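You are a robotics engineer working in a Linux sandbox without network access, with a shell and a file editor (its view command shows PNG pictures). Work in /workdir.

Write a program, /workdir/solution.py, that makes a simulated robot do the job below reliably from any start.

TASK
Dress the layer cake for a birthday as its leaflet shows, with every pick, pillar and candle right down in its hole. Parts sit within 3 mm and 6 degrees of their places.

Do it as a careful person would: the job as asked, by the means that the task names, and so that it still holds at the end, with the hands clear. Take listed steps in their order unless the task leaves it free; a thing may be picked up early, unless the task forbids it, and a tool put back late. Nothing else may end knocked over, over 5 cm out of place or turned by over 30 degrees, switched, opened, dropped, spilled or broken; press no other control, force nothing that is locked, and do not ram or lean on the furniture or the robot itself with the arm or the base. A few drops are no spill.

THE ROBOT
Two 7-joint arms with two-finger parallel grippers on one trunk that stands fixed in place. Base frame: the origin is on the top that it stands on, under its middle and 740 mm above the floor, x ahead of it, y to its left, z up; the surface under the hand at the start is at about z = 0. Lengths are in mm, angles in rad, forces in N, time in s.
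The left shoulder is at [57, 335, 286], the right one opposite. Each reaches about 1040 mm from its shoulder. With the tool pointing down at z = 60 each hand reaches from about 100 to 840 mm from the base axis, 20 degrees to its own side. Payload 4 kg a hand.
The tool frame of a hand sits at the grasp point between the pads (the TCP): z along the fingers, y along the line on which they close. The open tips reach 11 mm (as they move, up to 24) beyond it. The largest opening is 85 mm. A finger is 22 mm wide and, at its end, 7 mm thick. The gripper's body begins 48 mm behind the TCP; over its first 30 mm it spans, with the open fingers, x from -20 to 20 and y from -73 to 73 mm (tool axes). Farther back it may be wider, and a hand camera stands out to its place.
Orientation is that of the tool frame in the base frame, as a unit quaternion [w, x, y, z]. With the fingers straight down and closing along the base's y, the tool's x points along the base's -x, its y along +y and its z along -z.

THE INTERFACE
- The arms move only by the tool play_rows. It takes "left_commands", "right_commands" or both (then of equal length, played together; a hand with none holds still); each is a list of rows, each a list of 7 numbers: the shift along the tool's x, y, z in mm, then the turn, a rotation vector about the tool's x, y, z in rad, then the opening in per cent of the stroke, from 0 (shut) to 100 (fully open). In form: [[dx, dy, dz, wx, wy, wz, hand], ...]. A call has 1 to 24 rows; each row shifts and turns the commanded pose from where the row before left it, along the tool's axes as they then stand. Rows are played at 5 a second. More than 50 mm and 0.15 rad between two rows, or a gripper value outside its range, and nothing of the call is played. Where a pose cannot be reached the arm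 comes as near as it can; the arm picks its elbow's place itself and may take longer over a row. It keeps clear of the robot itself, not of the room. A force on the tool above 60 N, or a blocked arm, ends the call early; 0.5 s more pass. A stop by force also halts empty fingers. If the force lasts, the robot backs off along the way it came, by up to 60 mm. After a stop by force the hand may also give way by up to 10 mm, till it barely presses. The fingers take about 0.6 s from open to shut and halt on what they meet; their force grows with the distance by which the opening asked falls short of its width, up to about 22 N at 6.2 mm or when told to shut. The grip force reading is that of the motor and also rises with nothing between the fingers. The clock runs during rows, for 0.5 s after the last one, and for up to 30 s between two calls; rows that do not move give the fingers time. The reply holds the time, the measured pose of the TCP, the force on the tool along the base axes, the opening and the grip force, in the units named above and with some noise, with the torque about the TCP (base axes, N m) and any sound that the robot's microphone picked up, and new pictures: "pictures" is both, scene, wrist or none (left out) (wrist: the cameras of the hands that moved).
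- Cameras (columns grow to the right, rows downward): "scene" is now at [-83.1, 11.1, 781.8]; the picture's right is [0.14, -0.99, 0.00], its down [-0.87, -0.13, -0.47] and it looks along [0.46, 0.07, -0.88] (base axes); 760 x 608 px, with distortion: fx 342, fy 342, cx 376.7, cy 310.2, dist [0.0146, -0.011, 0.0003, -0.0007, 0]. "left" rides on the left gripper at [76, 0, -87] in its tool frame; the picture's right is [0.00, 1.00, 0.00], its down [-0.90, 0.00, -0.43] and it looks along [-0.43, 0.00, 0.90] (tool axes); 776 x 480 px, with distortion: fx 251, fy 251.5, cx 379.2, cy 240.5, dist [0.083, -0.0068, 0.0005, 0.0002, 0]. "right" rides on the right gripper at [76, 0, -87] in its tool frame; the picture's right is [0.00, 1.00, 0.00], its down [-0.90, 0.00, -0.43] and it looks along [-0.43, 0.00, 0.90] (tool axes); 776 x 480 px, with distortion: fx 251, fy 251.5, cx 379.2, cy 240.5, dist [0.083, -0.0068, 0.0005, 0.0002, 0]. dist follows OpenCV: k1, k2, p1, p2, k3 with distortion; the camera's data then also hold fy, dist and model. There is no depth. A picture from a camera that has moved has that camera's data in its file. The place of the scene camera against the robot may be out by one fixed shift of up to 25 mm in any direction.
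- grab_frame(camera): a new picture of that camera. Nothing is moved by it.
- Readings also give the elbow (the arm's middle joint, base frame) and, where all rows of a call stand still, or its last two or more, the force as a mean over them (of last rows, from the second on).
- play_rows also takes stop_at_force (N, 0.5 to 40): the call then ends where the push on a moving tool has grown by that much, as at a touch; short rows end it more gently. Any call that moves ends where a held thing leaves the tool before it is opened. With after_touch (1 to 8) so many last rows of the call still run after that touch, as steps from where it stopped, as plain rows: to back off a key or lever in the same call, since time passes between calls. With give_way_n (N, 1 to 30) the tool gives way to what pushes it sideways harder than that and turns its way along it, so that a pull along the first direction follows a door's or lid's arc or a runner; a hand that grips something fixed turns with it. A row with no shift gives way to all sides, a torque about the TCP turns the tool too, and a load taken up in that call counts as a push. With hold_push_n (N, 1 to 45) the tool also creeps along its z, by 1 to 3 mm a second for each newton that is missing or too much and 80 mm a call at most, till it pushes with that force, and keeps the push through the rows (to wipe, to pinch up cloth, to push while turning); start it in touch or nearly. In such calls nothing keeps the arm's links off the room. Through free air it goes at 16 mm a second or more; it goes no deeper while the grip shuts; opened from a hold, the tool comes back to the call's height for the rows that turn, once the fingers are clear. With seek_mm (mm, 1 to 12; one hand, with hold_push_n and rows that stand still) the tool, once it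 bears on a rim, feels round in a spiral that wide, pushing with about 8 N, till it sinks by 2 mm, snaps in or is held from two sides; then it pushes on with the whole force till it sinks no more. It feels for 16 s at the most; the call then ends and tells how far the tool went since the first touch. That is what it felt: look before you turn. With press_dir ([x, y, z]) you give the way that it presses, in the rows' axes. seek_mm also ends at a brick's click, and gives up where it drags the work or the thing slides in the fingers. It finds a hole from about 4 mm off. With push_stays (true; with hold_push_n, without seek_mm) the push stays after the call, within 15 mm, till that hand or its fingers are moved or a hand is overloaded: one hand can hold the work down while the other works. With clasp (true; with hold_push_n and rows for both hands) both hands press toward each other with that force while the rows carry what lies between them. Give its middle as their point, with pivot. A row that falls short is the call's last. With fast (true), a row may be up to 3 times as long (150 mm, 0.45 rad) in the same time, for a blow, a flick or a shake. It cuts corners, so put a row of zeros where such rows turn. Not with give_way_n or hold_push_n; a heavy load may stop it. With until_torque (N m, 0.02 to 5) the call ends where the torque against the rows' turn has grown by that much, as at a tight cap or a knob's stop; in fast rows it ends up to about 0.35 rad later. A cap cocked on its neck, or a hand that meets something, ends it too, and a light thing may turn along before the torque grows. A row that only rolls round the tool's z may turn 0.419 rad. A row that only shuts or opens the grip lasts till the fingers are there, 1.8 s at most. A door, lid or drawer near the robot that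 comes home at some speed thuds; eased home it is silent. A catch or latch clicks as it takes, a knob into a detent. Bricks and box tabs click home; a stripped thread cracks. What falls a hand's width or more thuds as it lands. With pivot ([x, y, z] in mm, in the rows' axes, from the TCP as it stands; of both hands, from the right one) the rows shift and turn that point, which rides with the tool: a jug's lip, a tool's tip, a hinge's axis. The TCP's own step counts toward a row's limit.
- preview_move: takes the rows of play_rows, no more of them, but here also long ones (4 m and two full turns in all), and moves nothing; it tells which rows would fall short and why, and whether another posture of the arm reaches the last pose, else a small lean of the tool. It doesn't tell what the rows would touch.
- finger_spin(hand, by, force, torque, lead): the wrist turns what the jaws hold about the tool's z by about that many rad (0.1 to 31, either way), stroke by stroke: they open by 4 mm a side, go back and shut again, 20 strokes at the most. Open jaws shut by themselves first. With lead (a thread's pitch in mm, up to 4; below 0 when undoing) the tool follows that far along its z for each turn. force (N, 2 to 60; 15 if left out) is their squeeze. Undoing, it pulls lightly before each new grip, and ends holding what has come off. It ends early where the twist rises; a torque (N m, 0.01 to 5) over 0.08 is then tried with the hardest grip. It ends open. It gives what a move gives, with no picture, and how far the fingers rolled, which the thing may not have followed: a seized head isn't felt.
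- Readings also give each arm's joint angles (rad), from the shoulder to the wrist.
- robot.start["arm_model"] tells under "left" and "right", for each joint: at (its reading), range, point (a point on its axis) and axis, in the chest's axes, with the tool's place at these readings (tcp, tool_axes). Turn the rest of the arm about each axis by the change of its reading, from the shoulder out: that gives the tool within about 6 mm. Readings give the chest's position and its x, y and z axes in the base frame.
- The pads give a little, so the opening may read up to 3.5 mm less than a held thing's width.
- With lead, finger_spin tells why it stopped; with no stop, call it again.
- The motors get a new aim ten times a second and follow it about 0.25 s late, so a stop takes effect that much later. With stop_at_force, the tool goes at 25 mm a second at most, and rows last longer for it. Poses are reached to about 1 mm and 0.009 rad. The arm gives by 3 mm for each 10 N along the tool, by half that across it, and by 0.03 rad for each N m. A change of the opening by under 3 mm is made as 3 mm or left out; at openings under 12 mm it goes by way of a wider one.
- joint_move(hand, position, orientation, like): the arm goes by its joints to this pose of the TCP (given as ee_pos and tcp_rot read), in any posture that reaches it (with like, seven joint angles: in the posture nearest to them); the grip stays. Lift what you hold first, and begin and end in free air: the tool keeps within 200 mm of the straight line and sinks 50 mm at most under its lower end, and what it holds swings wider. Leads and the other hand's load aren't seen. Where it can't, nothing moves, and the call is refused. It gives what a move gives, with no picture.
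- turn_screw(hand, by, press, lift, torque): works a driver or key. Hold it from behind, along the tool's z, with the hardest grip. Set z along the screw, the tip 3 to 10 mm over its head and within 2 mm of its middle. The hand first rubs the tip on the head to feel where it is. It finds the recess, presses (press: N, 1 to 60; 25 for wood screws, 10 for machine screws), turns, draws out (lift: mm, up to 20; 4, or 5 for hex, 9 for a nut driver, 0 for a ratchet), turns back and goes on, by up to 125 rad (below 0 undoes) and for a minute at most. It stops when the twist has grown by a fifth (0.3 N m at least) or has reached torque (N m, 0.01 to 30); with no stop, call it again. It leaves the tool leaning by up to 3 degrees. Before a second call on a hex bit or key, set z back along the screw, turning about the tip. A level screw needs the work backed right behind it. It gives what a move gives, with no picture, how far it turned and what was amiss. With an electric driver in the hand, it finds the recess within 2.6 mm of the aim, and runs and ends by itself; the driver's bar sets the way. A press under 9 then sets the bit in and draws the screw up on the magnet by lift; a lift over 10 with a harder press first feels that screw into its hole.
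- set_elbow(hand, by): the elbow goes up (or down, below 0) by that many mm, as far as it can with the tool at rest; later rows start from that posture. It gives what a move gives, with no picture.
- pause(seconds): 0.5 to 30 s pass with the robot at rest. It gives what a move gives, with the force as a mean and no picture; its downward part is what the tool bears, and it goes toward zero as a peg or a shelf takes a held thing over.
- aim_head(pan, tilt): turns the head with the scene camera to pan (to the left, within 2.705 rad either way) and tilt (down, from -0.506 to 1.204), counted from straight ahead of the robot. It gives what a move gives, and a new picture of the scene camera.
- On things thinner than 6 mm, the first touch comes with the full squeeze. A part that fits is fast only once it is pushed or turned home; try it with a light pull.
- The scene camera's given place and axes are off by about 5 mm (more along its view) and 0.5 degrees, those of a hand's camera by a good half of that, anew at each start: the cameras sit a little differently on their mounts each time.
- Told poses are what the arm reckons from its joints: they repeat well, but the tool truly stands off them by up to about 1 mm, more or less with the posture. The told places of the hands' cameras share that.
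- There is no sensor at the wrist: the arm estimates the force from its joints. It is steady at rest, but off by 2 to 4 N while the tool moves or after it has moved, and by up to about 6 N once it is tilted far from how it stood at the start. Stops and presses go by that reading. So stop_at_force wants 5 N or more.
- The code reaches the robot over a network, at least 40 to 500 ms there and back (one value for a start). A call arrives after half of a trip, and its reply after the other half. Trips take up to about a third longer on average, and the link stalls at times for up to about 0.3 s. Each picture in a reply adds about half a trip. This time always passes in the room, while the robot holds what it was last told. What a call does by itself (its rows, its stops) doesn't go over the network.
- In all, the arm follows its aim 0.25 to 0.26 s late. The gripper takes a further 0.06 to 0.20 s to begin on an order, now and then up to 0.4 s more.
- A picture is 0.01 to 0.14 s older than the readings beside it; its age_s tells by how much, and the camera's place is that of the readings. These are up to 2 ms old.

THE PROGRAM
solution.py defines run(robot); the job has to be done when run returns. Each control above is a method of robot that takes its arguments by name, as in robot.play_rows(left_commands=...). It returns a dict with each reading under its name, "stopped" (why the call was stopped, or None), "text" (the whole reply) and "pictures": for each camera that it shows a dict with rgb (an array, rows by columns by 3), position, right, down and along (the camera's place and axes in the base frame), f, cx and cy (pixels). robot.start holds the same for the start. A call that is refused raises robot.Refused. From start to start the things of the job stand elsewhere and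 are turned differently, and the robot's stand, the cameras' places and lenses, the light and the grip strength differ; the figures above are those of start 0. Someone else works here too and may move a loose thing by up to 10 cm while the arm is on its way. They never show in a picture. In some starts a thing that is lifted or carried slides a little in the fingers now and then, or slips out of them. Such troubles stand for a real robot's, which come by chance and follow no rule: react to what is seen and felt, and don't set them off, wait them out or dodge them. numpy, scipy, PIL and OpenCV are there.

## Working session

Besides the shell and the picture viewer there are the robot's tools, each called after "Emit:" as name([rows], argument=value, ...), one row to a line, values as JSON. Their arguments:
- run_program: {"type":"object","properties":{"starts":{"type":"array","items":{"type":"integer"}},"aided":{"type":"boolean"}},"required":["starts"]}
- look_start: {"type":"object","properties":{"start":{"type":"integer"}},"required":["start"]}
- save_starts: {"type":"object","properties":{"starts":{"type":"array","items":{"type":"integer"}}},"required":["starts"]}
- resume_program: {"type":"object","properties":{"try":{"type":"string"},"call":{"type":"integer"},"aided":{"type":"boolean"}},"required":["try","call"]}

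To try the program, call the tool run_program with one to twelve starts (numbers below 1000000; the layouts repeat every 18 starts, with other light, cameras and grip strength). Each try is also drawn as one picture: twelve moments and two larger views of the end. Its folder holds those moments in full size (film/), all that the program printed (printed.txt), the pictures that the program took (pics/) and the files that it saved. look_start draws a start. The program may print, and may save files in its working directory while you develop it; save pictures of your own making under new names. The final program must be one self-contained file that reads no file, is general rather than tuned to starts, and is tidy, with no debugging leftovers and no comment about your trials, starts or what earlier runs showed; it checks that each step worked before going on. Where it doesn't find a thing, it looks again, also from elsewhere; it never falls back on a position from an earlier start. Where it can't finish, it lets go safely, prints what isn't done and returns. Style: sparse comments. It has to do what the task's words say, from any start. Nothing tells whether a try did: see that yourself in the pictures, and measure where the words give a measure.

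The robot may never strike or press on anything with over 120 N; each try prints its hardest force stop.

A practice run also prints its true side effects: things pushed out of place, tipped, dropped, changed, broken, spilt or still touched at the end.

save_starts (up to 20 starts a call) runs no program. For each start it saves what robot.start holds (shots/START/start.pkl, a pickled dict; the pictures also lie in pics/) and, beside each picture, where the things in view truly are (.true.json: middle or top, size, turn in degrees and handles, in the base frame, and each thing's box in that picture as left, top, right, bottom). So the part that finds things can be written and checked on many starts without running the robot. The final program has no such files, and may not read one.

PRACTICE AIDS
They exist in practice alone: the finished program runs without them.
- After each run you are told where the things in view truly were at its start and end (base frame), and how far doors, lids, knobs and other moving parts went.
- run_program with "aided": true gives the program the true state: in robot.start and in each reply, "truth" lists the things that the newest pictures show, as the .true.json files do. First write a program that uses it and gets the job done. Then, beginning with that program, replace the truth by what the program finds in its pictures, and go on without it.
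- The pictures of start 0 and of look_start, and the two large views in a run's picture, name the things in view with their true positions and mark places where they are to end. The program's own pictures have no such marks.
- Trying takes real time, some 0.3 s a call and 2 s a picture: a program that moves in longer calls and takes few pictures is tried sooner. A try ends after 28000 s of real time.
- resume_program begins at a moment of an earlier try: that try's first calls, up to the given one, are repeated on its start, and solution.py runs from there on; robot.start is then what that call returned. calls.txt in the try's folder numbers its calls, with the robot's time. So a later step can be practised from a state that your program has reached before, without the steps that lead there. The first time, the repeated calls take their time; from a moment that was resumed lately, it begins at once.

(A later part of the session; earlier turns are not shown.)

```bash
cd /workdir; cat src/h_job.py; cat xlog.py x3.py build.py sub.py
```

```text
# ---------------------------------------------------------------- the job

def seats(kind, mouths, yaw=0.0):
    return upright(*(mouths - DEPTH[kind] * Z).T, np.arctan2(mouths[:, 1], mouths[:, 0]) + yaw)


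# The leaflet's steps: the kind of part, what bears it, and its poses on that.
STEPS = [(BEE, CAKE, seats(BEE, BEE_HOLES, np.pi / 2)),
         (PILLAR, CAKE, seats(PILLAR, PILLAR_HOLES)),
         (PLATE, CAKE, seats(PLATE, grid(0, 0, CAKE_TOP + 51), np.pi / 3)),
         (HEXAGON, PLATE, seats(HEXAGON, CELLS + 4.5 * Z)),
         (HIVE, PLATE, seats(HIVE, grid(0, 0, 73))),
         (HOLDER, HEXAGON, seats(HOLDER, grid(0, 0, HEX_TOP))),
         (CANDLE, HOLDER, seats(CANDLE, grid(0, 0, 33)))]
SOFT_SQUEEZE = 1.5


class Job(Survey):
    def confirm(self, thing, view):
        """Measures a loose part and its neighbours anew."""
        there = self.refit(thing, [view])
        if thing.merit < SURE - 0.1 and thing.level is not None and thing.kind in STEMS:
            there = self.reconsider(thing, view)
        if not there:
            self.lose(thing)
            raise Trouble(f"the {thing.kind.name} is not where it was")
        for other in self.around(thing):
            if other.kind in COUNTS and not other.placed and distance(thing.centre, [other]) < 50:
                self.refit(other, [view], 2.0)

    def inspect(self, thing):
        """Looks at a part till it has been seen well from two sides."""
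        for _ in range(2):
            close = [view for view in thing.views if view.scale(thing.centre) > 0.9]
            ways = np.array([unit(view.eye - thing.centre) for view in close]).reshape(-1, 3)
            if close and (thing.kind not in STEMS or thing.merit > SURE - 0.1 and (ways @ ways.T).min() < 0.92):
                return
            near = np.vstack([thing.centre, apply(thing.pose, thing.kind.balls[::5, :3])])
            self.confirm(thing, self.look(near, 170, 25, apart=close, but=[thing]))

    def pick(self, thing, seat):
        """Takes a part up; returns the arm and what its grip is good for."""
        with contextlib.suppress(NoWay):
            self.inspect(thing)
        for arm, goal, width, use in pick_plans(self.arms, thing, seat):
            arm.opening = width + PLAY
            if arm.try_travel(np.array([arm.above(goal, 75), goal])):
                break
        else:
            raise NoWay(f"the {thing.kind.name} can't be gripped where it is")
        planned = inv(goal) @ thing.pose
        note("  plan", arm.name, use, "w", width, "gap %.1f" % lane(goal, width, arm.obstacles(thing)), goal[:3, 2], planned[:3, 3], planned[:3, 2])  #dev
        for level in (75, 35):
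            arm.move(shift(level * Z) @ goal, 20, stop_at_force=10)
            self.confirm(thing, self.snap(arm)[0])
            goal = follow(goal, planned, thing)
            if lane(goal, width, arm.obstacles(thing)) < 0.3 or norm(untwist(inv(arm.pose) @ goal)[3:]) > 0.25:
                raise NoWay(f"the {thing.kind.name} lies otherwise than it seemed")
        arm.move(shift(25 * Z) @ goal, 10)
        arm.move(goal, 2.5, stop_at_force=6)
        arm.set_opening(width - SOFT_SQUEEZE if thing.kind is HEXAGON else 0)
        note("  closed", arm.width, untwist(inv(goal) @ arm.pose)[:3], arm.force, truth(thing))  #dev
        if not -5 < arm.width - width < 4 or arm.width < 2:
            arm.set_opening(width + PLAY)
            raise Trouble(f"the fingers missed the {thing.kind.name}")
        arm.hold(thing)
        arm.move(shift(45 * Z) @ goal, 8)
        arm.rise()
        self.check_hold(arm)
        return arm, use

    def check_hold(self, arm):
        thing = arm.held
        gone = arm.width < 2
        if thing.kind is HEXAGON:
            gone = agreement(HEXAGON, thing.pose, self.snap(arm)[0], [])[0] < -0.2
        if gone:
            arm.held = None
            self.lose(thing)
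            raise Trouble(f"the {thing.kind.name} has left the fingers")

    def hand_over(self, giver):
        thing, taker = giver.held, giver.other
        width = TOP_GRIP[thing.kind][1]

        def grips():
            return receiving_grips(thing.kind, giver.grip, giver.width)

        def ways(give, take):
            return np.array([give, give @ shift(-70 * Z)]), np.array([take @ shift(-60 * Z), take])

        taker.opening = width + 2 * PLAY
        for give, take in meetings(giver, taker, grips(), self.cake):
            out, into = ways(give, take)
            if taker.posture_for(into) is not None and giver.try_travel(out):
                break
        else:
            raise NoWay("the hands find no place to meet")
        taker.travel(into, True)
        for standoff in (30, 0):
            self.check_hold(giver)
            self.fit_grip(giver, self.snap(taker, giver), np.array([3, 1, 3, 0.15, 0.15, 0.15]))
            options = thing.pose @ grips()
            if not len(options):
                raise Trouble(f"the {thing.kind.name} has slid out of the other hand's reach")
            take = options[norm(untwist(inv(take) @ options)[:, 3:]).argmin()]
            taker.move(take @ shift(-standoff * Z), 6, stop_at_force=8)
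        taker.set_opening(0)
        note("  taken", taker.width, taker.force, giver.force, truth(thing))  #dev
        if taker.width < width - 6:
            taker.set_opening(width + 2 * PLAY)
            raise Trouble(f"the {taker.name} hand missed the {thing.kind.name}")
        giver.held = None
        giver.set_opening(giver.width + 14)
        taker.hold(thing)
        giver.move(giver.pose @ shift(-70 * Z), 15)
        self.check_hold(taker)
        return taker

    def sight(self, arm, base, seat):
        """Measures the held part and what is to bear it with both hands' cameras."""
        own, side = self.snap(arm, arm.other)
        self.check_hold(arm)
        self.refit(base, [own], 1.0)
        things = self.around(base)
        seen = fit(base.kind, base.pose, [side], things, loose(1.5, 0.001), spans=(3, 2, 1.2, 0.8))[0]
        side.told = shift(base.pose[:3, 3] - seen[:3, 3]) @ side.told
        note("  side off", base.pose[:3, 3] - seen[:3, 3])  #dev
        self.fit_grip(arm, [own, side], np.array([2, 0.5, 2, 0.03, 0.08, 0.06]))
        return nearest(arm.held, base.pose @ seat) @ inv(arm.grip)

    def insert(self, arm, base, seat):
        thing = arm.held
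        kind, depth = thing.kind, DEPTH[thing.kind]
        goals = placings(arm, arm.grip, thing, base.pose @ seat)
        if not any(arm.try_travel(np.array([arm.above(goal, depth + 60), goal])) for goal in goals):
            raise NoWay(f"the {kind.name} can't be brought to its place")
        self.check_hold(arm)
        own = self.snap(arm)[0]
        if not self.refit(base, [own]):
            raise Trouble(f"the {base.kind.name} is not where it was")
        goal = nearest(thing, base.pose @ seat) @ inv(arm.grip)
        arm.move(shift((depth + 20) * Z) @ goal, 15)
        mouth = (base.pose @ seat)[:3, 3] + depth * Z
        self.aim_camera(mouth + np.array([12, 5, 20, 28, 36])[:, None] * Z, 160, 56, apart=[own], but=[thing])
        for miss in np.vstack([np.zeros((2, 3)), ring(0, 1.2, 4), ring(0, 2, 4, phase=np.pi / 4)]):
            for _ in range(3):
                last, goal = goal, self.sight(arm, base, seat)
                step = untwist(inv(last) @ goal)
                if norm(step[:3]) < 2 and norm(step[3:]) < 0.04:
                    break
                arm.move(shift((depth + 20) * Z) @ goal, 10)
            aim = shift(miss) @ goal
            arm.move(shift((depth + 12) * Z) @ aim, 8)
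            arm.move(shift((depth + 4) * Z) @ aim, 4)
            note("  tip", truth(thing))  #dev
            if self.press_home(arm, aim, depth):
                break
            arm.move(shift((depth + 20) * Z) @ aim, 8)
        else:
            raise Trouble(f"the {kind.name} does not go into its place")
        self.release(arm)

    def press_home(self, arm, goal, depth):
        level = arm.feel(goal, np.arange(depth + 3.2, max(depth - 4, 3), -0.8))
        if level is None and depth > 7:
            if arm.play(line(arm.aim, shift(3 * Z) @ goal, 1.5), stop_at_force=6):
                note("   stopped", arm.pose[2, 3] - goal[2, 3], arm.force)  #dev
                return arm.pose[2, 3] - goal[2, 3] < 3
        if level is None:
            level = arm.feel(goal, np.arange(2.4, -3, -0.8))
        return level is None or level < 2

    def release(self, arm):
        thing, arm.held = arm.held, None
        arm.set_opening(max(arm.width, TOP_GRIP[thing.kind][1]) + PLAY)
        arm.move(shift(45 * Z) @ arm.aim, 9)

    def check_seat(self, thing, arm, base, seat):
        views = self.snap(arm, arm.other)
        self.refit(base, views, 1.0)
        goal = thing.pose = nearest(thing, base.pose @ seat)
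        thing.views = []
        if not self.refit(thing, views, 2.0):
            self.lose(thing)
            raise Trouble(f"the {thing.kind.name} is not in its place")
        error = untwist(inv(goal) @ thing.pose)
        note("  seated", error[:3], np.degrees(error[3:]), truth(thing))  #dev
        thing.placed = True
        base.riders.append(thing)
        arm.rise()

    def put_down(self, arm):
        """Lays the held part on a free place of the table."""
        thing = arm.held
        spots = self.table.points[::23]
        spots = spots[(distance(spots + 10 * Z, arm.obstacles(), far=200.0) > thing.kind.radius + 25)]
        costs = (norm(spots - self.cake.pose[:3, 3]) / 150 + np.abs(norm(spots) - 380) / 80
                 - distance(spots + 10 * Z, arm.obstacles(), far=100.0) / 25)
        lying = shift(-thing.centre) @ thing.pose
        if arm.pose[2, 2] > -0.45:
            lying = turn("y", np.pi) @ arm.grip
        parts = shift(spots[np.argsort(costs)[:30]])[:, None] @ turn("z", rad(np.arange(0, 360, 30))) @ lying
        poses = parts.reshape(-1, 4, 4) @ inv(arm.grip)
        poses = shift((0.5 - height(arm.hand(poses[0]))) * Z) @ poses
        poses = poses[room(arm.hand(poses), arm.obstacles()) > 15]
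        for goal in poses[np.argsort(arm.awkwardness(poses))[:30]]:
            if arm.try_travel(np.array([arm.above(goal), goal])):
                arm.move(shift(10 * Z) @ goal, 20)
                arm.play(line(arm.aim, goal, 1.5), stop_at_force=5)
                self.release(arm)
                thing.views, thing.level, thing.merit = [], 0, 0
                return arm.rise()
        raise NoWay(f"there is no free place for the {thing.kind.name}")

    def recover(self):
        """Brings both hands into free air, empty."""
        for arm in self.arms:
            if arm.other.held and ball_gap(arm.hand(arm.pose), arm.other.hand(arm.other.pose)) < 40:
                arm.move(arm.pose @ shift(-70 * Z), 15)
            arm.rise()
        for arm in self.arms:
            if arm.held:
                self.check_hold(arm)
                self.put_down(arm)

    def mount(self, kind, base, seat):
        self.views = [self.overview()]
        self.track_cake(self.views[0])
        if kind in self.missing():
            self.search([kind], 16, True)
        loose_parts = [thing for thing in self.all(kind) if not thing.placed]
        if not loose_parts:
            raise Trouble(f"no {kind.name} is to be seen")
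        thing = max(loose_parts, key=lambda part: distance(part.centre, self.around(part)) - 100 * part.failures)
        note("==", kind.name, truth(thing))  #dev
        thing.failures += 1
        arm, use = self.pick(thing, base.pose @ seat)
        if use == "move":
            self.put_down(arm)
            raise Trouble(f"the {kind.name} had to be moved first")
        if use == "hand over":
            arm = self.hand_over(arm)
        self.insert(arm, base, seat)
        self.check_seat(thing, arm, base, seat)

    def insist(self, action, tries):
        for _ in range(tries):
            try:
                return action()
            except Trouble as trouble:
                last = trouble
                note("!! ", trouble)  #dev
            for _ in range(3):
                with contextlib.suppress(Trouble):
                    self.recover()
                    break
        raise last


def follow(goal, planned, thing):
    """The grip that keeps its place on a part whose pose has been measured anew."""
    part = thing.pose if thing.kind.symmetry else frame(thing.pose[:3, 3], thing.pose[:3, 2], (goal @ planned)[:3, 0])
    moved = part @ inv(planned)
    return shift(Z * max(goal[2, 3] - moved[2, 3], 0) * (goal[2, 3] < 32)) @ moved


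def nearest(thing, seat):
    """The seat, turned by the part's symmetry to where the part stands now."""
    angle = yaw_of(inv(seat) @ thing.pose)
    return seat @ turn("z", angle - (wrap(angle, 2 * np.pi / thing.kind.symmetry) if thing.kind.symmetry else 0))


def run(robot):
    job = Job(robot)
    watch(job)  #dev
    done = 0
    try:
        job.insist(job.get_bearings, 4)
        job.insist(lambda: job.search(COUNTS, 14, False), 3)
        surveyed(job)  #dev
        for kind, bearer, poses in STEPS:
            for base in job.all(bearer):
                for seat in poses:
                    job.insist(lambda: job.mount(kind, base, seat), 8)
            done += 1
    except Trouble as trouble:
        print(f"Not done: {', '.join(step[0].name for step in STEPS[done:])} ({trouble}).")
import pickle,time,traceback,os
np.set_printoptions(precision=1,suppress=True,linewidth=200)
DEV=dict(job=None,truth=[],t=0,log=None,n=0,calls=0,quiet=False)
def note(*a):
    s=' '.join(str(x) for x in a)
    if DEV['log']: DEV['log'].write('%4d %3d %3d %s\n'%(DEV['t'],DEV['calls'],DEV['n'],s)); DEV['log'].flush()
    elif not DEV['quiet']: print(s)
def kname(kind): return next(k for k,v in globals().items() if v is kind)
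def record(S,views,reply):
    if not DEV['log']: return
    for w in views:
        d={k:v for k,v in vars(w).items() if k not in('rgb','colours','camera','raw')}
        d.update(camera=w.camera.name,jpg=cv2.imencode('.jpg',w.raw[...,::-1],[cv2.IMWRITE_JPEG_QUALITY,97,cv2.IMWRITE_JPEG_SAMPLING_FACTOR,cv2.IMWRITE_JPEG_SAMPLING_FACTOR_444])[1])
        st=dict(view=d,cams={k:dict(vars(c)) for k,c in S.cameras.items()},things=[(kname(t.kind),t.pose.copy(),t.placed) for t in S.things],
                arms=[dict(pose=a.pose,q=a.q,width=a.width,grip=a.grip,held=S.things.index(a.held) if a.held in S.things else None) for a in S.arms],truth=reply.get('truth'),t=DEV['t'])
        with open('views.pkl','ab') as f: pickle.dump(st,f)
        DEV['n']+=1
def change(a,b,kind):
    return 'd %s %s'%(apply(b,kind.centre[None])[0]-apply(a,kind.centre[None])[0],np.degrees(a[:3,:3]@untwist(inv(a)@b)[3:]))
def truth(th):
    c=th.centre; s='at %s yaw %.0f tilt %.0f'%(c,np.degrees(yaw_of(th.pose)),np.degrees(np.arccos(th.pose[2,2].clip(-1,1))))
    tr=[t for t in DEV['truth'] or [] if t['name'].split()[-1]==th.kind.name.split()[-1] and t['name']!='layer cake']
    if tr:
        t=min(tr,key=lambda t:norm(c-t['centre']))
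        if norm(c-t['centre'])<40: s+=' TRUE %s yaw %s tilt %s'%(np.array(t['centre'])-c,t['yaw'],t['tilt'])
    return s
class Spy:
    def __init__(s,r): s.r=r; s.Refused=r.Refused; s.start=r.start
    def __getattr__(s,k):
        def f(**a):
            try: o=getattr(s.r,k)(**a)
            except s.Refused as e: note('REFUSED',k,e); raise
            DEV['calls']+=1; DEV['t']=o.get('time',DEV['t'])
            if o.get('truth'): DEV['truth']=o['truth']
            if o.get('stopped'): note('STOP',k,o['stopped'])
            return o
        return f
def watch(job):
    DEV.update(job=job,log=open('log.txt','w'))
    job.robot=Spy(job.robot)
    for a in job.arms: a.robot=job.robot
    record(job,job.views,job.robot.start)
def surveyed(job):
    note('SURVEYED missing',[k.name for k in job.missing()],'cpu',round(time.process_time()))
    for c in job.cameras.values(): note(c.name,untwist(c.mount)*[1,1,1,1e3,1e3,1e3])
    if os.path.exists('/workdir/ONLY_SURVEY'): raise Trouble('survey only')
STEPS=STEPS[1:]
def press_home(self,arm,goal,depth):
    level=arm.feel(goal,np.arange(depth+3.2,-5,-0.8)); self.snap(arm,arm.other)
    return level is None or level<depth-3
Job.press_home=press_home
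import glob,sys,re
src=''.join(open(f).read() for f in sorted(glob.glob('/workdir/src/[a-y]_*.py')))
dev=src+'\n\n'+open('/workdir/xlog.py').read()
open('/workdir/lib.py','w').write(dev)
mode=sys.argv[1] if len(sys.argv)>1 else ''
if mode=='dev': open('/workdir/solution.py','w').write(dev+''.join(open(f).read() for f in sys.argv[2:]))
if mode=='final': open('/workdir/solution.py','w').write(''.join(l for l in src.splitlines(True) if not l.rstrip().endswith('#dev')).rstrip('\n')+'\n')
def sub(f,a,b,count=1):
    f='/workdir/src/'+f; s=open(f).read(); assert a in s,(f,a); open(f,'w').write(s.replace(a,b,count))

def between(f,a,b,new):
    f='/workdir/src/'+f; s=open(f).read(); i=s.index(a); j=s.index(b,i); open(f,'w').write(s[:i]+new+s[j:])
```

```bash
cd /workdir; cat src/d_view.py
```

```text
# ---------------------------------------------------------------- pictures

def ramp(value, low, high):
    return np.clip((value - low) / (high - low), 0, 1)


def chroma(rgb):
    logs = np.log(rgb + 12)
    return logs[..., 0] - logs[..., 1], logs[..., 1] - logs[..., 2]


def lookup(image, pixels):
    flat = pixels.reshape(-1, 2).astype(np.float32)
    padded = np.resize(flat, (len(flat) // 1000 + 1, 1000, 2))
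    values = cv2.remap(image, padded, None, cv2.INTER_LINEAR, borderMode=cv2.BORDER_REPLICATE)
    return values.reshape((-1,) + image.shape[2:])[:len(flat)].reshape(pixels.shape[:-1] + image.shape[2:])


class Camera:
    """What has been learnt about a camera: how it sits on its mount, and its colour cast."""

    def __init__(self, name):
        self.name, self.mount, self.gain = name, np.eye(4), None
        self.doubt = 15.0 if name == "scene" else 3.0


class View:
    def __init__(self, camera, picture, arms):
        self.camera, self.raw = camera, picture["rgb"]
        self.told = frame(np.array(picture["position"], float), picture["along"], np.array(picture["right"], float))
        self.focal = np.array([picture["f"], picture.get("fy", picture["f"])])
        self.middle = np.array([picture["cx"], picture["cy"]])
        self.lens = np.array(picture.get("dist", np.zeros(5)), float)
        self.size = np.array(self.raw.shape[1::-1])
        self.tools = {arm.name: arm.pose for arm in arms}
        self.robot = np.vstack([np.vstack([place_balls(arm.pose, hand_balls(round(arm.width))),
                                           limb_balls(arm.q, arm.side)]) for arm in arms])
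        self.robot = self.robot[norm(self.robot[:, :3] - self.eye) > self.robot[:, 3] + 6]
        if camera.gain is None:
            camera.gain = self.grey_balance()

    @property
    def pose(self):
        return self.told @ self.camera.mount

    @property
    def eye(self):
        return self.pose[:3, 3]

    def local(self, points):
        pose = self.pose
        return (points - pose[:3, 3]) @ pose[:3, :3]

    def project(self, points):
        return self.pixels(self.local(points))

    def pixels(self, local):
        depth = np.maximum(local[..., 2], 1.0)
        x, y = local[..., 0] / depth, local[..., 1] / depth
        k1, k2, p1, p2, k3 = self.lens
        square = np.minimum(x * x + y * y, 6)
        radial = 1 + square * (k1 + square * (k2 + square * k3))
        return stack(x * radial + 2 * p1 * x * y + p2 * (square + 2 * x * x),
                     y * radial + 2 * p2 * x * y + p1 * (square + 2 * y * y)) * self.focal + self.middle

    def scale(self, points):
        """Pixels to the mm."""
        return self.focal[0] / norm(points - self.eye)

    def frames(self, pixels):
        return (np.abs(pixels - self.size / 2) < self.size / 2 - 5).all(-1)

    def shows(self, points, things):
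        """Which points are in the picture with neither the robot nor one of the things in front."""
        ray, far = unit(points - self.eye), norm(points - self.eye)
        centres = self.robot[:, :3] - self.eye
        along = np.clip(ray @ centres.T, 0, far[:, None] - 3)
        miss = (centres ** 2).sum(1) - 2 * along * (ray @ centres.T) + along ** 2
        seen = self.frames(self.project(points)) & (miss > (self.robot[:, 3] + 0.5) ** 2).all(1)
        back = np.minimum(2.5 + np.geomspace(2, 420, 26) - 2, far[seen, None] - 130).clip(2.5)
        probes = points[seen, None] - ray[seen, None] * back[..., None]
        seen[seen] = (distance(probes, things, far=1.0) > 0).all(1)
        return seen

    def grey_balance(self):
        """Gains that make the table's top grey; it is what most of the picture shows around the robot."""
        pixels = self.project(stack(*combos(np.arange(0, 520, 8), np.arange(-500, 500, 8)), 0))
        colours = lookup(cv2.blur(self.raw, (3, 3)), pixels[self.frames(pixels)]).astype(float)
        colours = colours[colours.max(1) > 60]
        hues = stack(*chroma(colours))
        crowd = (norm(hues[::20, None] - hues) < 0.025).sum(1) * (norm(hues[::20]) < 0.28)
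        grey = colours[norm(hues - hues[::20][crowd.argmax()]) < 0.04].mean(0)
        return (grey.mean() / grey).astype(np.float32)

    @property
    @functools.lru_cache(maxsize=6)
    def rgb(self):
        return cv2.GaussianBlur(self.raw * self.camera.gain, (0, 0), 0.7)

    def colour(self, name):
        """How much each pixel has a colour, from 0 to 1."""
        return self.colours[name] / np.float32(255)

    def colours(self):
        red, yellow = chroma(self.rgb)
        green, blue = self.rgb[..., 1], self.rgb[..., 2]
        scale = self.focal[0] / max(self.eye[2], 150)

        def bump(image, operation, size):
            kernel = np.ones((int(size * scale) | 1,) * 2, np.uint8)
            return cv2.morphologyEx(np.log(image + 12), operation, kernel)

        grey = ramp(red + yellow, 0.5, 0.3) * ramp(red, -0.2, -0.1)
        stripes = ramp(bump(green, cv2.MORPH_BLACKHAT, 9), 0.08, 0.3)
        golden = ramp(yellow, 0.3, 0.55) * ramp(red, 0.42, 0.3) * ramp(yellow - 2 * red, -0.05, 0.15)
        level = np.log(cv2.medianBlur(np.where(grey > 0.5, blue, np.median(blue[grey > 0.5])).clip(0, 255).astype(np.uint8),
                                      min(int(45 * scale), 99) | 1) + 12.0).astype(np.float32)
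        maps = {"tan": ramp(yellow, 0.17, 0.27) * ramp(yellow, 0.9, 0.7) * ramp(red, 0.02, 0.06) * ramp(red, 0.52, 0.44),
                "orange": ramp(yellow, 0.55, 0.8) * ramp(red, 0.16, 0.24),
                "bee": ramp(cv2.GaussianBlur(golden, (0, 0), 1.8 * scale), 0.1, 0.45)
                * ramp(cv2.GaussianBlur(stripes, (0, 0), 2.5 * scale), 0.03, 0.2),
                "white": grey * ramp(np.log(self.rgb[..., 0] + 12) - level, 0.03, 0.16),
                "blue": ramp(red, -0.1, -0.3),
                "line": stripes,
                "paper": ramp(red + yellow, 0.04, 0.09) * ramp(red + yellow, 0.3, 0.2),
                "table": ramp(red + yellow, 0.09, 0.04) * ramp(green, 40, 70)}
        return {name: (255 * image).astype(np.uint8) for name, image in maps.items()}

    def cover(self, things, margin=2.0):
        """Where the picture shows neither the robot nor one of the things."""
        free = np.zeros(self.raw.shape[:2], np.uint8)
        free[4:-4, 4:-4] = 1
        sphere = np.vstack([ring(np.sin(a), np.cos(a), 8) for a in (-1.1, -0.4, 0.4, 1.1)])
        groups = [apply(t.pose, s.skin)[None] for t in things for s in t.kind.solids if s.half.max() < 500]
        for shapes in map(self.local, groups + [self.robot[:, None, :3] + sphere * (self.robot[:, None, 3:] + 1)]):
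            ahead, pixels = shapes[..., 2] > 10, self.pixels(shapes).clip(-3e4, 3e4).round().astype(np.int32)
            for i in np.flatnonzero((ahead & (norm(shapes[..., :2]) < 2.5 * shapes[..., 2])).any(1)):
                cv2.fillConvexPoly(free, cv2.convexHull(pixels[i, ahead[i]]), 0)
        size = int(2 * margin * self.focal[0] / max(self.eye[2], 150)) | 1
        return cv2.erode(free, np.ones((size, size), np.uint8)).astype(np.float32)


# ---------------------------------------------------------------- fitting a thing to pictures

# The mix of red, green and blue in which each colour is brighter than what lies around it.
CONTRAST = {"white": (0.1, 0.2, 0.7), "dark": (-0.4, -0.4, -0.2), "tan": (0.5, 0, -0.7), "orange": (0.4, 0, -0.8),
            "bee": (0, -0.1, -0.9), "blue": (-0.9, -0.1, 0.1), "paper": (0.8, 0.2, -0.3), "line": (-0.5, -0.5, 0)}
RIM_COLOURS = list(CONTRAST)


def outline(kind, pose, view, things):
    """The visible points on a thing's outline: own frame, normals in the picture, colours."""
    eye = apply(inv(pose), view.eye[None])[0]
    marks = [(points, colour) for points, colour in kind.marks if unit(eye - points[0])[2] > 0.35]
    rims = []
    for points, colour in [*kind.hulls, *marks]:
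        local = view.local(apply(pose, points))
        if local[:, 2].min() < 15:
            return np.zeros((0, 3)), np.zeros((0, 2)), np.zeros(0, int)
        flat = local[:, :2] / local[:, 2:] * view.focal
        order = cv2.convexHull(flat.astype(np.float32), returnPoints=False)[:, 0]
        order = np.append(order, order[0])
        along = np.diff(flat[order], axis=0)
        rims.append((points[order], flat[order], unit(along[:, ::-1] * [1, -1]), np.cumsum(np.r_[0, norm(along)]), colour))
    found = []
    for index, (points, flat, _, length, colour) in enumerate(rims):
        count = int(np.clip(length[-1] / 2.5, 8, 110))
        at = np.interp((np.arange(count) + 0.5) * length[-1] / count, length, np.arange(len(length)))
        side, part = at.astype(int), (at % 1)[:, None]
        here = flat[side] + part * (flat[side + 1] - flat[side])
        keep = np.full(count, colour is not None)
        for other, (_, rim, normals, _, tint) in enumerate(rims[:len(kind.hulls)]):
            if other != index and (index < len(kind.hulls) or tint is None):
                keep &= (here @ normals.T - (rim[:-1] * normals).sum(1)).max(1) > 0.7
        step = (points[side + 1] - points[side])[keep]
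        found.append((points[side][keep] + part[keep] * step, unit(step),
                      np.full(keep.sum(), RIM_COLOURS.index(colour or "white"))))
    points, steps, colours = map(np.concatenate, zip(*found))
    seen = view.shows(apply(pose, points), things)
    points, steps = points[seen], steps[seen]
    along = view.project(apply(pose, points + 0.2 * steps)) - view.project(apply(pose, points))
    return points, unit(along[:, ::-1] * [1, -1]), colours[seen]


def find_edges(view, pixels, normals, colours, span):
    """How far along its normal each point's edge lies, in pixels, and how clear it is, from 0 to 1."""
    offsets = np.arange(-span - 2, span + 2.1, 0.5)
    profile = lookup(view.rgb, pixels[:, None] + normals[:, None] * offsets[:, None])
    own = (profile * np.array(list(CONTRAST.values()))[colours, None]).sum(-1)
    response = np.maximum(own[:, 2:-4] - own[:, 4:-2], 0.3 * norm(profile[:, 2:-4] - profile[:, 4:-2]))
    lines = colours == RIM_COLOURS.index("line")
    response[lines] = (own[:, 3:-3] - (own[:, :-6] + own[:, 6:]) / 2)[lines].clip(0)
    offsets, rows = offsets[3:-3], np.arange(len(pixels))
    before, here, after = response[:, :-2], response[:, 1:-1], response[:, 2:]
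    peaks = np.where((here >= before) & (here > after), here, 0)
    best = (np.sqrt(peaks) * np.exp(-(offsets[1:-1] / span) ** 2)).argmax(1)
    before, here, after = before[rows, best], here[rows, best], after[rows, best]
    offset = offsets[best + 1] + 0.25 * ((after - before) / np.maximum(2 * here - before - after, 1e-3)).clip(-1, 1)
    strength = (peaks[rows, best] / (0.035 * (profile.mean((1, 2)) + 25))) ** 2
    return offset, strength / (1 + strength)


def fit(kind, pose, views, things, doubt, carrier=None, exact=1, spans=(5, 4, 3, 2, 1.2, 0.8)):
    """Moves a pose till the outline lies on the edges in the views.

    doubt holds how far each of the pose's shifts and turns may be off. With a carrier, the pose is
    that in this hand. The first views, as many as exact says, count as true; the others may slip.
    Returns the pose, the share of the outline that is matched, and how many points that rests on."""
    middle = shift(kind.centre)
    prior = pose @ middle
    carriers = [view.tools[carrier.name] if carrier else np.eye(4) for view in views]
    slips = np.zeros((len(views), 3))
    slip_doubt = np.repeat([0.1 if i < exact else view.camera.doubt for i, view in enumerate(views)], 3)
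    stiffness = np.diag(1 / np.concatenate([doubt, slip_doubt]) ** 2)
    axes = np.kron(np.eye(2), pose[:3, :3])
    stiffness[:6, :6] = axes.T @ stiffness[:6, :6] @ axes
    matched = count = 0
    for span in spans:
        square = stiffness.copy()
        force = -stiffness @ np.concatenate([untwist(inv(prior) @ pose @ middle), slips.ravel()])
        matched = count = 0
        for i, view in enumerate(views):
            world = shift(slips[i]) @ carriers[i] @ pose
            points, normals, colours = outline(kind, world, view, things)
            if len(points) < 6:
                continue
            places = apply(world, points)
            pixels = view.project(places)
            scale = view.scale(places.mean(0))
            reach = max(span * scale, 1.5)
            offset, clear = find_edges(view, pixels, normals, colours, reach)
            slope = np.einsum("knp,np->nk", view.project(places + 0.1 * np.eye(3)[:, None]) - pixels, normals) / 0.1
            own = slope @ world[:3, :3]
            jacobian = np.zeros((len(points), len(square)))
            jacobian[:, :3], jacobian[:, 3:6] = own, np.cross(points - kind.centre, own)
            jacobian[:, 6 + 3 * i:9 + 3 * i] = slope
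            weight = clear / (1 + (offset / (0.4 * reach)) ** 2) / (0.5 + 0.3 * reach) ** 2
            square += jacobian.T @ (jacobian * weight[:, None])
            force += jacobian.T @ (weight * offset)
            matched += (clear * np.exp(-(offset / (0.7 + 0.35 * scale)) ** 2)).sum()
            count += len(points)
        step = np.linalg.solve(square, force)
        pose = pose @ middle @ twist(step[:6]) @ inv(middle)
        slips += step[6:].reshape(-1, 3)
    return pose, matched / max(count, 1), count


def standing(doubt, turning=0.3):
    return np.array([doubt, doubt, 0.3, 0.002, 0.002, turning])


def loose(doubt, turning):
    return np.array([doubt] * 3 + [turning] * 3)


def agreement(kind, pose, view, things):
    """How well the colours in a view speak for a pose, from -1 to 1, and the share that it shows."""
    vote = shown = 0
    for points, colour, weight in kind.dots:
        points = apply(pose, points)
        seen = view.shows(points, things)
        vote += weight * (seen * (2 * lookup(view.colour(colour), view.project(points)) - 1)).mean()
        shown += abs(weight) * seen.mean()
    return vote / (shown + 0.05), shown / sum(abs(weight) for _, _, weight in kind.dots)


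class Evidence:
    """What some views tell about the places that the known things leave free."""

    def __init__(self, views, things):
        self.views, self.free = views, [view.cover(things) for view in views]

    def sharpness(self, points):
        """For each view, the pixels to the mm with which it shows each point."""
        sharp = []
        for view, free in zip(self.views, self.free):
            local = view.local(points)
            steep = ramp(unit(view.eye - points)[..., 2], 0.3, 0.75)
            sharp.append(lookup(free, view.pixels(local)) * view.scale(points) * steep * (local[..., 2] > 20))
        return np.array(sharp)

    def vote(self, dots, poses, most=99):
        """How well the colours speak for each of the poses."""
        middles = poses[:, :3, 3]
        weights = self.sharpness(np.vstack([apply(poses[::len(poses) // 20 + 1], d[0]).reshape(-1, 3) for d in dots])).mean(1)
        total, trust = np.zeros(len(middles)), 1e-6
        for i in np.argsort(-weights)[:most]:
            view = self.views[i]
            for points, colour, weight in dots:
                signed = (2 * view.colour(colour) - 1) * self.free[i]
                total += weights[i] * weight * lookup(signed, view.project(apply(poses, points))).mean(1)
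            trust += weights[i]
        return total / trust / sum(abs(d[2]) for d in dots)

    def share(self, colour, level, floor):
        """A map of how much of a colour shows at some height over a floor."""
        points = floor.points * [1, 1, 0] + level * Z
        weights = self.sharpness(points) ** 2
        total = sum(w * lookup(view.colour(colour), view.project(points)) for w, view in zip(weights, self.views))
        return floor.picture(total / (weights.sum(0) + 0.02))

    def spots(self, colour, radius, level, floor):
        """The middles and strengths of the patches of a colour, best first."""
        share = cv2.GaussianBlur(self.share(colour, level, floor), (0, 0), 0.6 * radius / floor.step)
        peaks = (share == ndimage.maximum_filter(share, int(2 * radius / floor.step) + 1))[floor.inside]
        share = share[floor.inside]
        peaks = np.flatnonzero(peaks & (share > 0.13))
        return [(floor.points[i] * [1, 1, 0] + level * Z, share[i]) for i in peaks[np.argsort(-share[peaks])]]


class Floor:
    """A grid over a level surface on which things may lie."""
    step = 3.0

    def __init__(self, level, holds):
        cells = stack(*np.meshgrid(np.arange(-260, 760, self.step), np.arange(-720, 720, self.step)), level)
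        self.level, self.inside = level, holds(cells)
        self.points = cells[self.inside]

    def picture(self, values):
        image = np.zeros(self.inside.shape, np.float32)
        image[self.inside] = values
        return image


# For each kind: the colour, radius and own place of the patch by which it is spotted,
# how far off that may be, and the tilts and rolls in which it can rest, the usual ones first.
SPOTTING = {
    PLATE: ("orange", 70, PLATE_TOP, 21, [(0, 0)]),
    BIG_RACK: ("tan", 65, 42, 36, [(0, 0)]),
    SMALL_RACK: ("tan", 42, 28, 36, [(0, 0)]),
    HEXAGON: ("tan", 24, HEX_TOP, 12, [(0, 0)]),
    HIVE: ("orange", 14, 18, 6, [(0, 0), (95, 0)]),
    BEE: ("bee", 9, 39, 6, [(90, 90), (79, 90), (135, 90), (70, 0), (180, 0), (90, 0), (135, 0), (90, 45), (90, -45)]),
    PILLAR: ("white", 10, 55, 30, [(90, 0)]),
    HOLDER: ("white", 7, 25, 6, [(90, 0), (76, 0), (105, 0), (180, 0)]),
    CANDLE: ("blue", 6, 25, 18, [(90, 0)]),
}


def resting_poses(kind, level):
    """The ways a thing can rest on a surface, with its spotted patch above the origin, and how rare each is."""
    _, _, spot, _, rests = SPOTTING[kind]
    poses = []
    for tilt, roll in rests:
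        period = 360 if tilt % 180 else 360 / (kind.symmetry or 360)
        lying = turn("y", rad(tilt)) @ turn("z", rad(roll)) @ shift(-spot * Z)
        lowest = min(apply(lying, points)[:, 2].min() for points, _ in kind.hulls) if tilt else -spot
        poses.append(turn("z", rad(np.arange(0, period, min(15, 350 / kind.radius)))) @ shift((level - lowest) * Z) @ lying)
    return np.concatenate(poses), np.repeat(0.02 * np.arange(len(poses)), [len(turns) for turns in poses])


def usual_doubt(kind, pose, doubt):
    if kind in (CAKE, BIG_RACK, SMALL_RACK, PLATE, HEXAGON, HIVE) and pose[2, 2] > 0.99:
        return standing(doubt)
    return np.array([doubt, doubt, doubt / 3] + [doubt / 20] * 3)


def identify(kind, place, level, evidence, things, guesses=()):
    """The merit and the best pose of a kind of thing at a spotted patch."""
    _, radius, spot, window, _ = SPOTTING[kind]
    steps = np.linspace(-window, window, min(2 * window // 3 + 1, 13))
    rests, rarity = resting_poses(kind, level)
    poses = (shift(grid(steps, steps, 0) + place * [1, 1, 0])[:, None] @ rests).reshape(-1, 4, 4)
    votes = evidence.vote(kind.dots, poses, 3) - np.resize(rarity, len(poses))
    guesses = list(guesses)
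    for _ in range(8 if kind is BEE else 3):
        pose = poses[votes.argmax()]
        guesses += [pose] * int(votes.max() > 0.05)
        rolled = (np.abs(poses[:, :3, 0] @ pose[:3, 0]) < 0.85) & (kind is BEE)
        votes[(norm(poses[:, :3, 2] - pose[:3, 2]) < 0.4) & ~rolled] = -1
    sharp = evidence.sharpness(place * [1, 1, 0] + ring(level + min(radius, spot), radius, 8)).mean(1)
    views = [evidence.views[i] for i in np.argsort(-sharp)[:4] if sharp[i] > 0.4 * sharp.max()]
    best = (0, None)
    for pose in guesses:
        pose, match, count = fit(kind, pose, views, things, usual_doubt(kind, pose, 4))
        merit = (match + evidence.vote(kind.dots, pose[None], 3)[0]) / 2 * count / (count + 15)
        best = max(best, (merit, pose), key=lambda pair: pair[0])
        if merit > 0.72:
            break
    return best


def find_ring(view, centre, radius):
    """The pixel at the middle of the white ring round a hole near centre, or None."""
    steps = np.arange(-66, 67) / 3
    across = stack(*np.meshgrid(steps, steps), 0)
    patch = lookup(view.rgb, view.project(centre + across)) @ np.float32([-0.3, 0, 1])
    trim = 66 - int(3 * radius + 6)
    far = norm(across[trim:-trim, trim:-trim])
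    match = cv2.matchTemplate(patch, ((far < radius) & (far > radius - 3.3)).astype(np.float32), cv2.TM_CCOEFF_NORMED)
    _, quality, _, corner = cv2.minMaxLoc(match)
    centre = centre + np.append(np.subtract(corner, trim) / 3, 0)
    spokes = ring(0, 1, 48)
    for span in (2.5, 1.5):
        radii = radius + np.linspace(-span, span, 31)
        blue = lookup(view.rgb, view.project(centre + spokes[:, None] * radii[:, None]))[..., 2]
        fall = np.maximum(-np.gradient(blue, axis=1), 0) ** 3 + 1e-9
        edge = fall @ radii / fall.sum(1)
        circle = least_squares(lambda c: spokes[:, :2] @ c[:2] + c[2] - edge, [0, 0, radius], loss="soft_l1", f_scale=0.1)
        centre, radius = centre + np.append(circle.x[:2], 0), circle.x[2]
    return view.project(centre) if quality > 0.5 and np.abs(circle.fun).mean() < 0.25 else None


def rings_in(view, cake, things):
    """Pairs of a hole's place on the cake and the pixel where it shows."""
    pairs = []
    for holes, radius in ((PILLAR_HOLES, 10.4), (BEE_HOLES, 6.4)):
        for hole, centre in zip(holes, apply(cake, holes)):
            if unit(view.eye - centre)[2] > 0.55 and view.shows(centre + ring(0, radius + 3, 8), things).all():
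                pixel = find_ring(view, centre, radius)
                if pixel is not None:
                    pairs.append((hole, pixel))
    return pairs


def calibrate(camera, views, cake, things, doubt):
    """Finds how a camera sits, and with it the cake; doubt is that of both. Returns the cake's pose."""
    for _ in range(2):
        sights = [(view, *map(np.array, zip(*pairs))) for view in views if (pairs := rings_in(view, cake, things))]
        if sum(len(holes) for _, holes, _ in sights) < 3 * len(views):
            raise Trouble(f"the {camera.name} camera does not show the cake's holes")

        def misfit(change):
            camera.mount = twist(change[:6])
            errors = [(view.project(apply(cake @ twist(change[6:]), holes)) - pixels).ravel() / 0.3
                      for view, holes, pixels in sights]
            return np.concatenate(errors + [change / doubt])

        change = least_squares(misfit, np.zeros(12), x_scale=doubt, loss="soft_l1").x
        if np.percentile(np.abs(misfit(change)[:-12]), 85) > 5:
            raise Trouble(f"the pictures of the {camera.name} camera don't agree")
        cake = cake @ twist(change[6:])
    return cake
```

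```bash
cd /workdir; tail -60 runs/013_start90/log.txt | cut -c1-220; sed -n 585,615p runs/013_start90/calls.txt | cut -c1-300; cat ds.py
```

```text
 922 610 181   explore [ 547. -273.    8.] ['hive']
 932 614 183   cake 0.38 0.17 [ 2.1 -0.8 -0. ] -0.2 
 932 614 183   explore [469. 474.   8.] ['hive']
 941 618 185   cake 0.43 0.43 [ 1.6  0.1 -0.1] 0.5 
 941 618 185   explore [55.  6.  8.] ['hive']
 947 621 187   cake 0.36 0.25 [ 1.2 -0.5 -0. ] 0.1 
 947 621 187   explore [ 28. 531.   8.] ['hive']
 965 627 189   cake 0.34 0.26 [ 1.2 -0.5 -0. ] 0.1 
 965 627 189 !!  no hive is to be seen
 968 629 190   cake 0.35 0.25 [ 1.1 -0.5 -0. ] -0.0 
 968 629 190   explore [ 283. -339.   18.] ['hive']
 972 632 192   cake 0.42 0.42 [ 1.7  0.1 -0.1] 0.6 
 972 632 192   lost holder [ 244.  -296.7    8.4]
 972 632 192   anew holder [ 202. -346.    8.] 0.54 -> 0.66 d [ 0. -0.  0.] [-2.4 -0.9 -0. ]
 972 632 192   anew holder [ 409. -282.    8.] 0.59 -> 0.60 d [ 0.  -0.1 -0.1] [ 0.1  0.1 -0.1]
 972 632 192   cand hive 0.66 [ 288. -338.   15.] -0.27
 972 632 192   cand holder 0.37 [ 448. -219.    9.] -0.02
 972 632 192   cand holder 0.37 [ 383. -223.   34.] 0.32
 972 632 192   cand holder 0.25 [ 345. -238.   17.] -1.0
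 972 632 192 == hive at [ 287.7 -338.    14.9] yaw -57 tilt 105
 978 634 193   refit hive match 0.90 n 65 vote 0.89 shown 1.00 d [-0.2 -0.  -0.6] [-0.9  4.2 -1. ]
 987 635 193   plan right hand over w 32 gap 6.3 [-0.4  0.4 -0.9] [11.6  0.   6.5] [-0.7 -0.   0.7]
 990 637 194   refit hive match 0.91 n 72 vote 0.91 shown 1.00 d [ 0.6 -0.8  1.1] [-0.7 -0.2 -1. ]
 993 639 195   refit hive match 0.93 n 80 vote 0.82 shown 1.00 d [ 0.7 -0.4  0.1] [-0.2 -3.5  0.2]
 998 642 195   closed 31.9 [ 0.8  0.5 -0.8] [-0.8 -0.2  0.6] at [ 288.  -338.7   15. ] yaw -79 tilt 104
1012 648 197   grip hive match 0.81 (0.81) n 138 d [-0.8  1.1  0.4] [-4.8 -1.9  0.8]
1015 650 199   grip hive match 0.81 (0.81) n 146 d [ 0.1 -0.2 -0.2] [-0.2  0.5  0.3]
1018 652 199   taken 31.7 [-0.6  0.5  1.1] [ 1.2 -1.9 -0.4] at [472.3 213.8 220.5] yaw 152 tilt 73
1030 657 200   refit plate match 0.04 n 192 vote -0.39 shown 0.53 d [-0.8 -0.3  0. ] [-0.  0.  1.]
1030 657 200 !!  the plate is not where it was
1037 661 200 STOP play_rows stopped in row 2 (left hand): the force on the tool changed by as much as was asked; the commanded pose now lies on the row's line, as far along as the tool got
1042 665 201   cake 0.44 0.44 [ 1.7  0.2 -0.1] 0.6 
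1042 665 201 == hive at [ 280.8 -138.    34.2] yaw -15 tilt 0
1046 667 202   refit hive match 0.66 n 70 vote 0.57 shown 1.00 d [-0.5  0.5  0.3] [-0.   0.   1.4]
1053 670 203   refit hive match 0.32 n 72 vote 0.85 shown 1.00 d [-1.4 -0.6  0. ] [-0.  -0.  -3.7]
1060 672 203   plan left place w 32 gap 15.0 [ 0. -0. -1.] [-0.   0.  28.6] [-0. -0. -1.]
1062 674 204   refit hive match 0.57 n 55 vote 0.13 shown 1.00 d [0.7 0.7 0.1] [-0.   0.  -0.4]
1062 674 204   anew hive [ 280. -138.   35.] 0.35 -> 0.53 d [-0.3 -0.5  0.3] [-0.   0.  -0.4]
1065 676 205   refit hive match 0.58 n 69 vote 0.91 shown 1.00 d [0.3 0.4 0.2] [-0.  0.  1.]
1070 679 205   closed 31.7 [0.5 1.2 0.6] [-0.5 -0.4  0.9] at [ 279.5 -137.8   36. ] yaw -15 tilt 0
1076 683 206   refit plate match 0.06 n 173 vote -0.37 shown 0.50 d [-0.2 -0.8  0. ] [-0.  -0.   1.2]
1076 683 206 !!  the plate is not where it was
1081 685 206 STOP play_rows stopped in row 6 (left hand): the force on the tool passed its limit at 73 N (the readings are from after the stop); the commanded pose is now the measured one
1087 689 206 STOP play_rows stopped in row 6 (left hand): the force on the tool changed by as much as was asked; the commanded pose now lies on the row's line, as far along as the tool got
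1091 693 207   cake 0.42 0.42 [ 1.6  0.2 -0.1] 0.5 
1091 693 207 == hive at [ 258.8 -169.9   28. ] yaw 15 tilt 3
1095 695 208   refit hive match 0.45 n 71 vote 0.12 shown 1.00 d [1.1 3.9 0. ] [-0.  -0.  -4.3]
1095 695 208   anew hive [ 260. -166.   28.] 0.29 -> 0.32 d [  6.   -3.7 -12.3] [ 23.   93.5 -27.1]
1103 698 209   refit hive match 0.25 n 64 vote 0.71 shown 1.00 d [-0.3 -1.3  0.1] [ -8.9 -10.9   4.9]
1103 698 209   anew hive [ 266. -170.   16.] 0.48 -> 0.42 d [ 0.3  2.7 -0.6] [-13.9  -0.7  94.6]
1111 700 209   plan left hand over w 32 gap 11.2 [-0.  -0.1 -1. ] [-12.7  -0.   18.1] [ 1. -0.  0.]
1115 702 210   refit hive match 0.48 n 60 vote 0.79 shown 1.00 d [-2.5 -0.3  0.5] [ 15.4 -11.2  -5.5]
1115 702 210 !!  the hive lies otherwise than it seemed
1116 704 211   cake 0.43 0.43 [ 1.9  0.2 -0.1] 0.5 
1116 704 211 == hive at [ 263.6 -167.2   16.1] yaw 38 tilt 74
1118 705 211   plan left hand over w 32 gap 12.4 [ 0.  0. -1.] [-14.1  -0.   22.8] [ 1.   0.  -0.3]
1120 707 212   refit hive match 0.54 n 57 vote 0.55 shown 1.00 d [0.6 0.8 0.2] [ 7.8 -7.2 -4.8]
1120 707 212   anew hive [ 264. -166.   17.] 0.54 -> 0.44 d [-0.4  0.2  1.3] [ 1.5 -0.3  0.6]
1124 709 213   refit hive match 0.49 n 69 vote 0.75 shown 1.00 d [0.7 0.3 0.2] [ 5.4 -2.1 -3.6]
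1129 712 213   closed 31.9 [ 0.9 -1.9 -0.5] [-0.7 -0.4  1.8] at [ 264.6 -165.7   18.9] yaw 39 tilt 57
585 858.9 s grab_frame
586 861.7 s play_rows
587 862.5 s play_rows
588 862.7 s grab_frame
589 867.4 s play_rows
590 873.6 s play_rows
591 879.6 s play_rows
592 880.4 s play_rows
593 880.6 s grab_frame
594 886.0 s play_rows
595 891.5 s play_rows
596 892.3 s play_rows
597 892.5 s grab_frame
598 898.5 s play_rows
599 902.8 s play_rows
600 903.6 s play_rows
601 903.8 s grab_frame
602 909.0 s play_rows
603 909.8 s play_rows
604 910.0 s grab_frame
605 913.3 s joint_move
606 919.5 s joint_move
607 921.0 s joint_move
608 921.8 s play_rows
609 922.6 s play_rows
610 922.8 s grab_frame
611 930.4 s play_rows
612 931.4 s play_rows
613 932.2 s play_rows
614 932.4 s grab_frame
615 939.9 s play_rows
from lib import *
import pickle,json
from geo import show
np.set_printoptions(precision=2,suppress=True,linewidth=200)
class Rb:
    def __init__(s,o): s.start=o
def start_views(n):
    o=pickle.load(open(f'/workdir/shots/{n}/start.pkl','rb')); arms=[Arm(Rb(o),k,[]) for k in('left','right')]
    return [View(Camera(k),o['pictures'][k],arms) for k in('scene','left','right')]
def truth(n): return json.load(open(f'/workdir/shots/{n}/pics/000_scene.true.json'))['things']
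def overlay(v,kind,pose,things=(),k=3,half=None,img=None,label=''):
    c=apply(pose,kind.centre[None])[0]; u=v.project(c).round(); half=half or int(kind.radius*v.scale(c)*1.05+8)
    k=k if img is None else img/(2*half)
    im=cv2.resize(cv2.getRectSubPix(v.raw,(2*half,2*half),tuple(map(float,u-.5))),None,fx=k,fy=k,interpolation=cv2.INTER_CUBIC)
    p,n,col=outline(kind,pose,v,things)
    for a in (v.project(apply(pose,p))-u+half+.5)*k-.5: cv2.circle(im,tuple((a*16).round().astype(int).tolist()),10,(255,0,0),-1,cv2.LINE_AA,4)
    cv2.putText(im,label,(2,11),0,.4,(0,0,255),1); return im
import lib,fake
def load(run,n,name='views.pkl'):
    d=pickle.load(open(f'/workdir/runs/{run}_start{n}/{name}','rb')); S=Survey(fake.Fake(n%18))
    for k,c in d['cams'].items(): vars(S.cameras[k]).update(c)
    S.views=[]
    for w in d['views']:
        v=View.__new__(View); vars(v).update(w); v.camera=S.cameras[w['camera']]; S.views.append(v)
    S.things[:]=[Thing(getattr(lib,k),p) for k,p in d['things']]; S.cake=S.all(CAKE)[0]; S.leaflet=S.all(LEAFLET)[0]
    return S
def report(S,n):
    out=[]
    for t in truth(n%18)[1:]:
        c=[x for x in S.things if x.kind.name.split()[-1]==t['name'].split()[-1] and x.kind is not CAKE]
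        if not c: out.append(t['name']+' MISSING'); continue
        x=min(c,key=lambda x:norm(x.centre-t['centre'])); e=norm(x.centre-t['centre']); tl=np.degrees(np.arccos(x.pose[2,2].clip(-1,1)))
        if e>3.5 or abs(tl-t['tilt'])>8: out.append(f"{t['name']} {t['centre']} off {e:.0f} tilt {tl:.0f}/{t['tilt']}")
    return out
def mosaic(S,views=None,z=8,step=1.5,box=(-200,720,-620,680),marks=True):
    views=views or S.views
    xs=np.arange(box[1],box[0],-step); ys=np.arange(box[3],box[2],-step)
    P=stack(*np.meshgrid(xs,ys,indexing='ij'),z)
    E=Evidence(views,[t for t in S.things if t.kind in (TRUNK,CAKE,LEAFLET)]); best=np.zeros(P.shape[:2]); im=np.zeros(P.shape,np.uint8)
    for v,f in zip(views,E.free):
        e=Evidence([],[]); e.views=[v]; e.free=[f]; s=e.sharpness(P)[0]; m=s>best; best[m]=s[m]; im[m]=(lookup(v.raw,v.project(P[m]))*v.camera.gain).clip(0,255)
    if marks:
        for t in S.things:
            if t.kind in COUNTS:
                px=lambda p:(int((box[3]-p[1])/step),int((box[1]-p[0])/step))
                cv2.circle(im,px(t.centre),int(t.kind.radius/step),(255,0,0),1); cv2.putText(im,t.kind.name[:3],px(t.centre+[0,-t.kind.radius,0]),0,.4,(0,0,255),1)
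    return im
import glob
def stream(path):
    out=[]
    with open(path,'rb') as f:
        while True:
            try: out.append(pickle.load(f))
            except Exception: return out
def mkview(S,st):
    w=dict(st['view']); v=View.__new__(View); jpg=w.pop('jpg'); name=w.pop('camera'); vars(v).update(w); v.camera=S.cameras[name]; v.raw=cv2.imdecode(jpg,1)[...,::-1].copy(); return v
def load2(run,n,upto=None,fixed=False,first=0,cls=None):
    """state at record upto (inclusive), with views first..upto"""
    D=stream(f'/workdir/runs/{run}_start{n}/views.pkl'); D=D[:None if upto is None else upto+1]; st=D[-1]
    S=(cls or Survey)(fake.Fake(n%18))
    for k,c in st['cams'].items(): vars(S.cameras[k]).update(c)
    S.views=[mkview(S,d) for d in D[first:]]
    S.things[:]=[]
    for k,p,pl in st['things']:
        if not fixed or k in('TRUNK','HEAD','CAKE','LEAFLET'): S.things.append(Thing(getattr(lib,k),p)); S.things[-1].placed=pl
    if S.all(CAKE): S.cake=S.all(CAKE)[0]; S.leaflet=S.all(LEAFLET)[0]
    for a,d in zip(S.arms,st['arms']):
        a.pose,a.q,a.width,a.grip=d['pose'],d['q'],d['width'],d['grip']; a.held=S.things[d['held']] if d['held'] is not None and not fixed else None
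    S.D=D
    return S
def sheet(ims,cols,name='a'):
    h=max(i.shape[0] for i in ims); w=max(i.shape[1] for i in ims); ims=[np.pad(i,((0,h-i.shape[0]),(0,w-i.shape[1]),(0,0))) for i in ims]
    while len(ims)%cols: ims.append(0*ims[0])
    cv2.imwrite(f'/workdir/v/{name}.png',np.vstack([np.hstack(ims[i:i+cols]) for i in range(0,len(ims),cols)])[...,::-1])
def at(S,p,k=3,half=45,size=230):
    out=[]; p=np.array(p,float); th=min(S.things[4:],key=lambda t:norm(t.centre-p))
    sh=[v.shows(p+ring(0,6,6),[t for t in S.around() if t.kind not in STEMS]).mean()*v.scale(p) for v in S.views]
    for i in np.argsort(sh)[::-1][:k]:
        v=S.views[i]; out.append(overlay(v,th.kind,th.pose,S.around(th),half=int(half*v.scale(p)),img=size,label='%d %.2f %s'%(i,v.scale(p),th.kind.name))[:size,:size])
    return out
```

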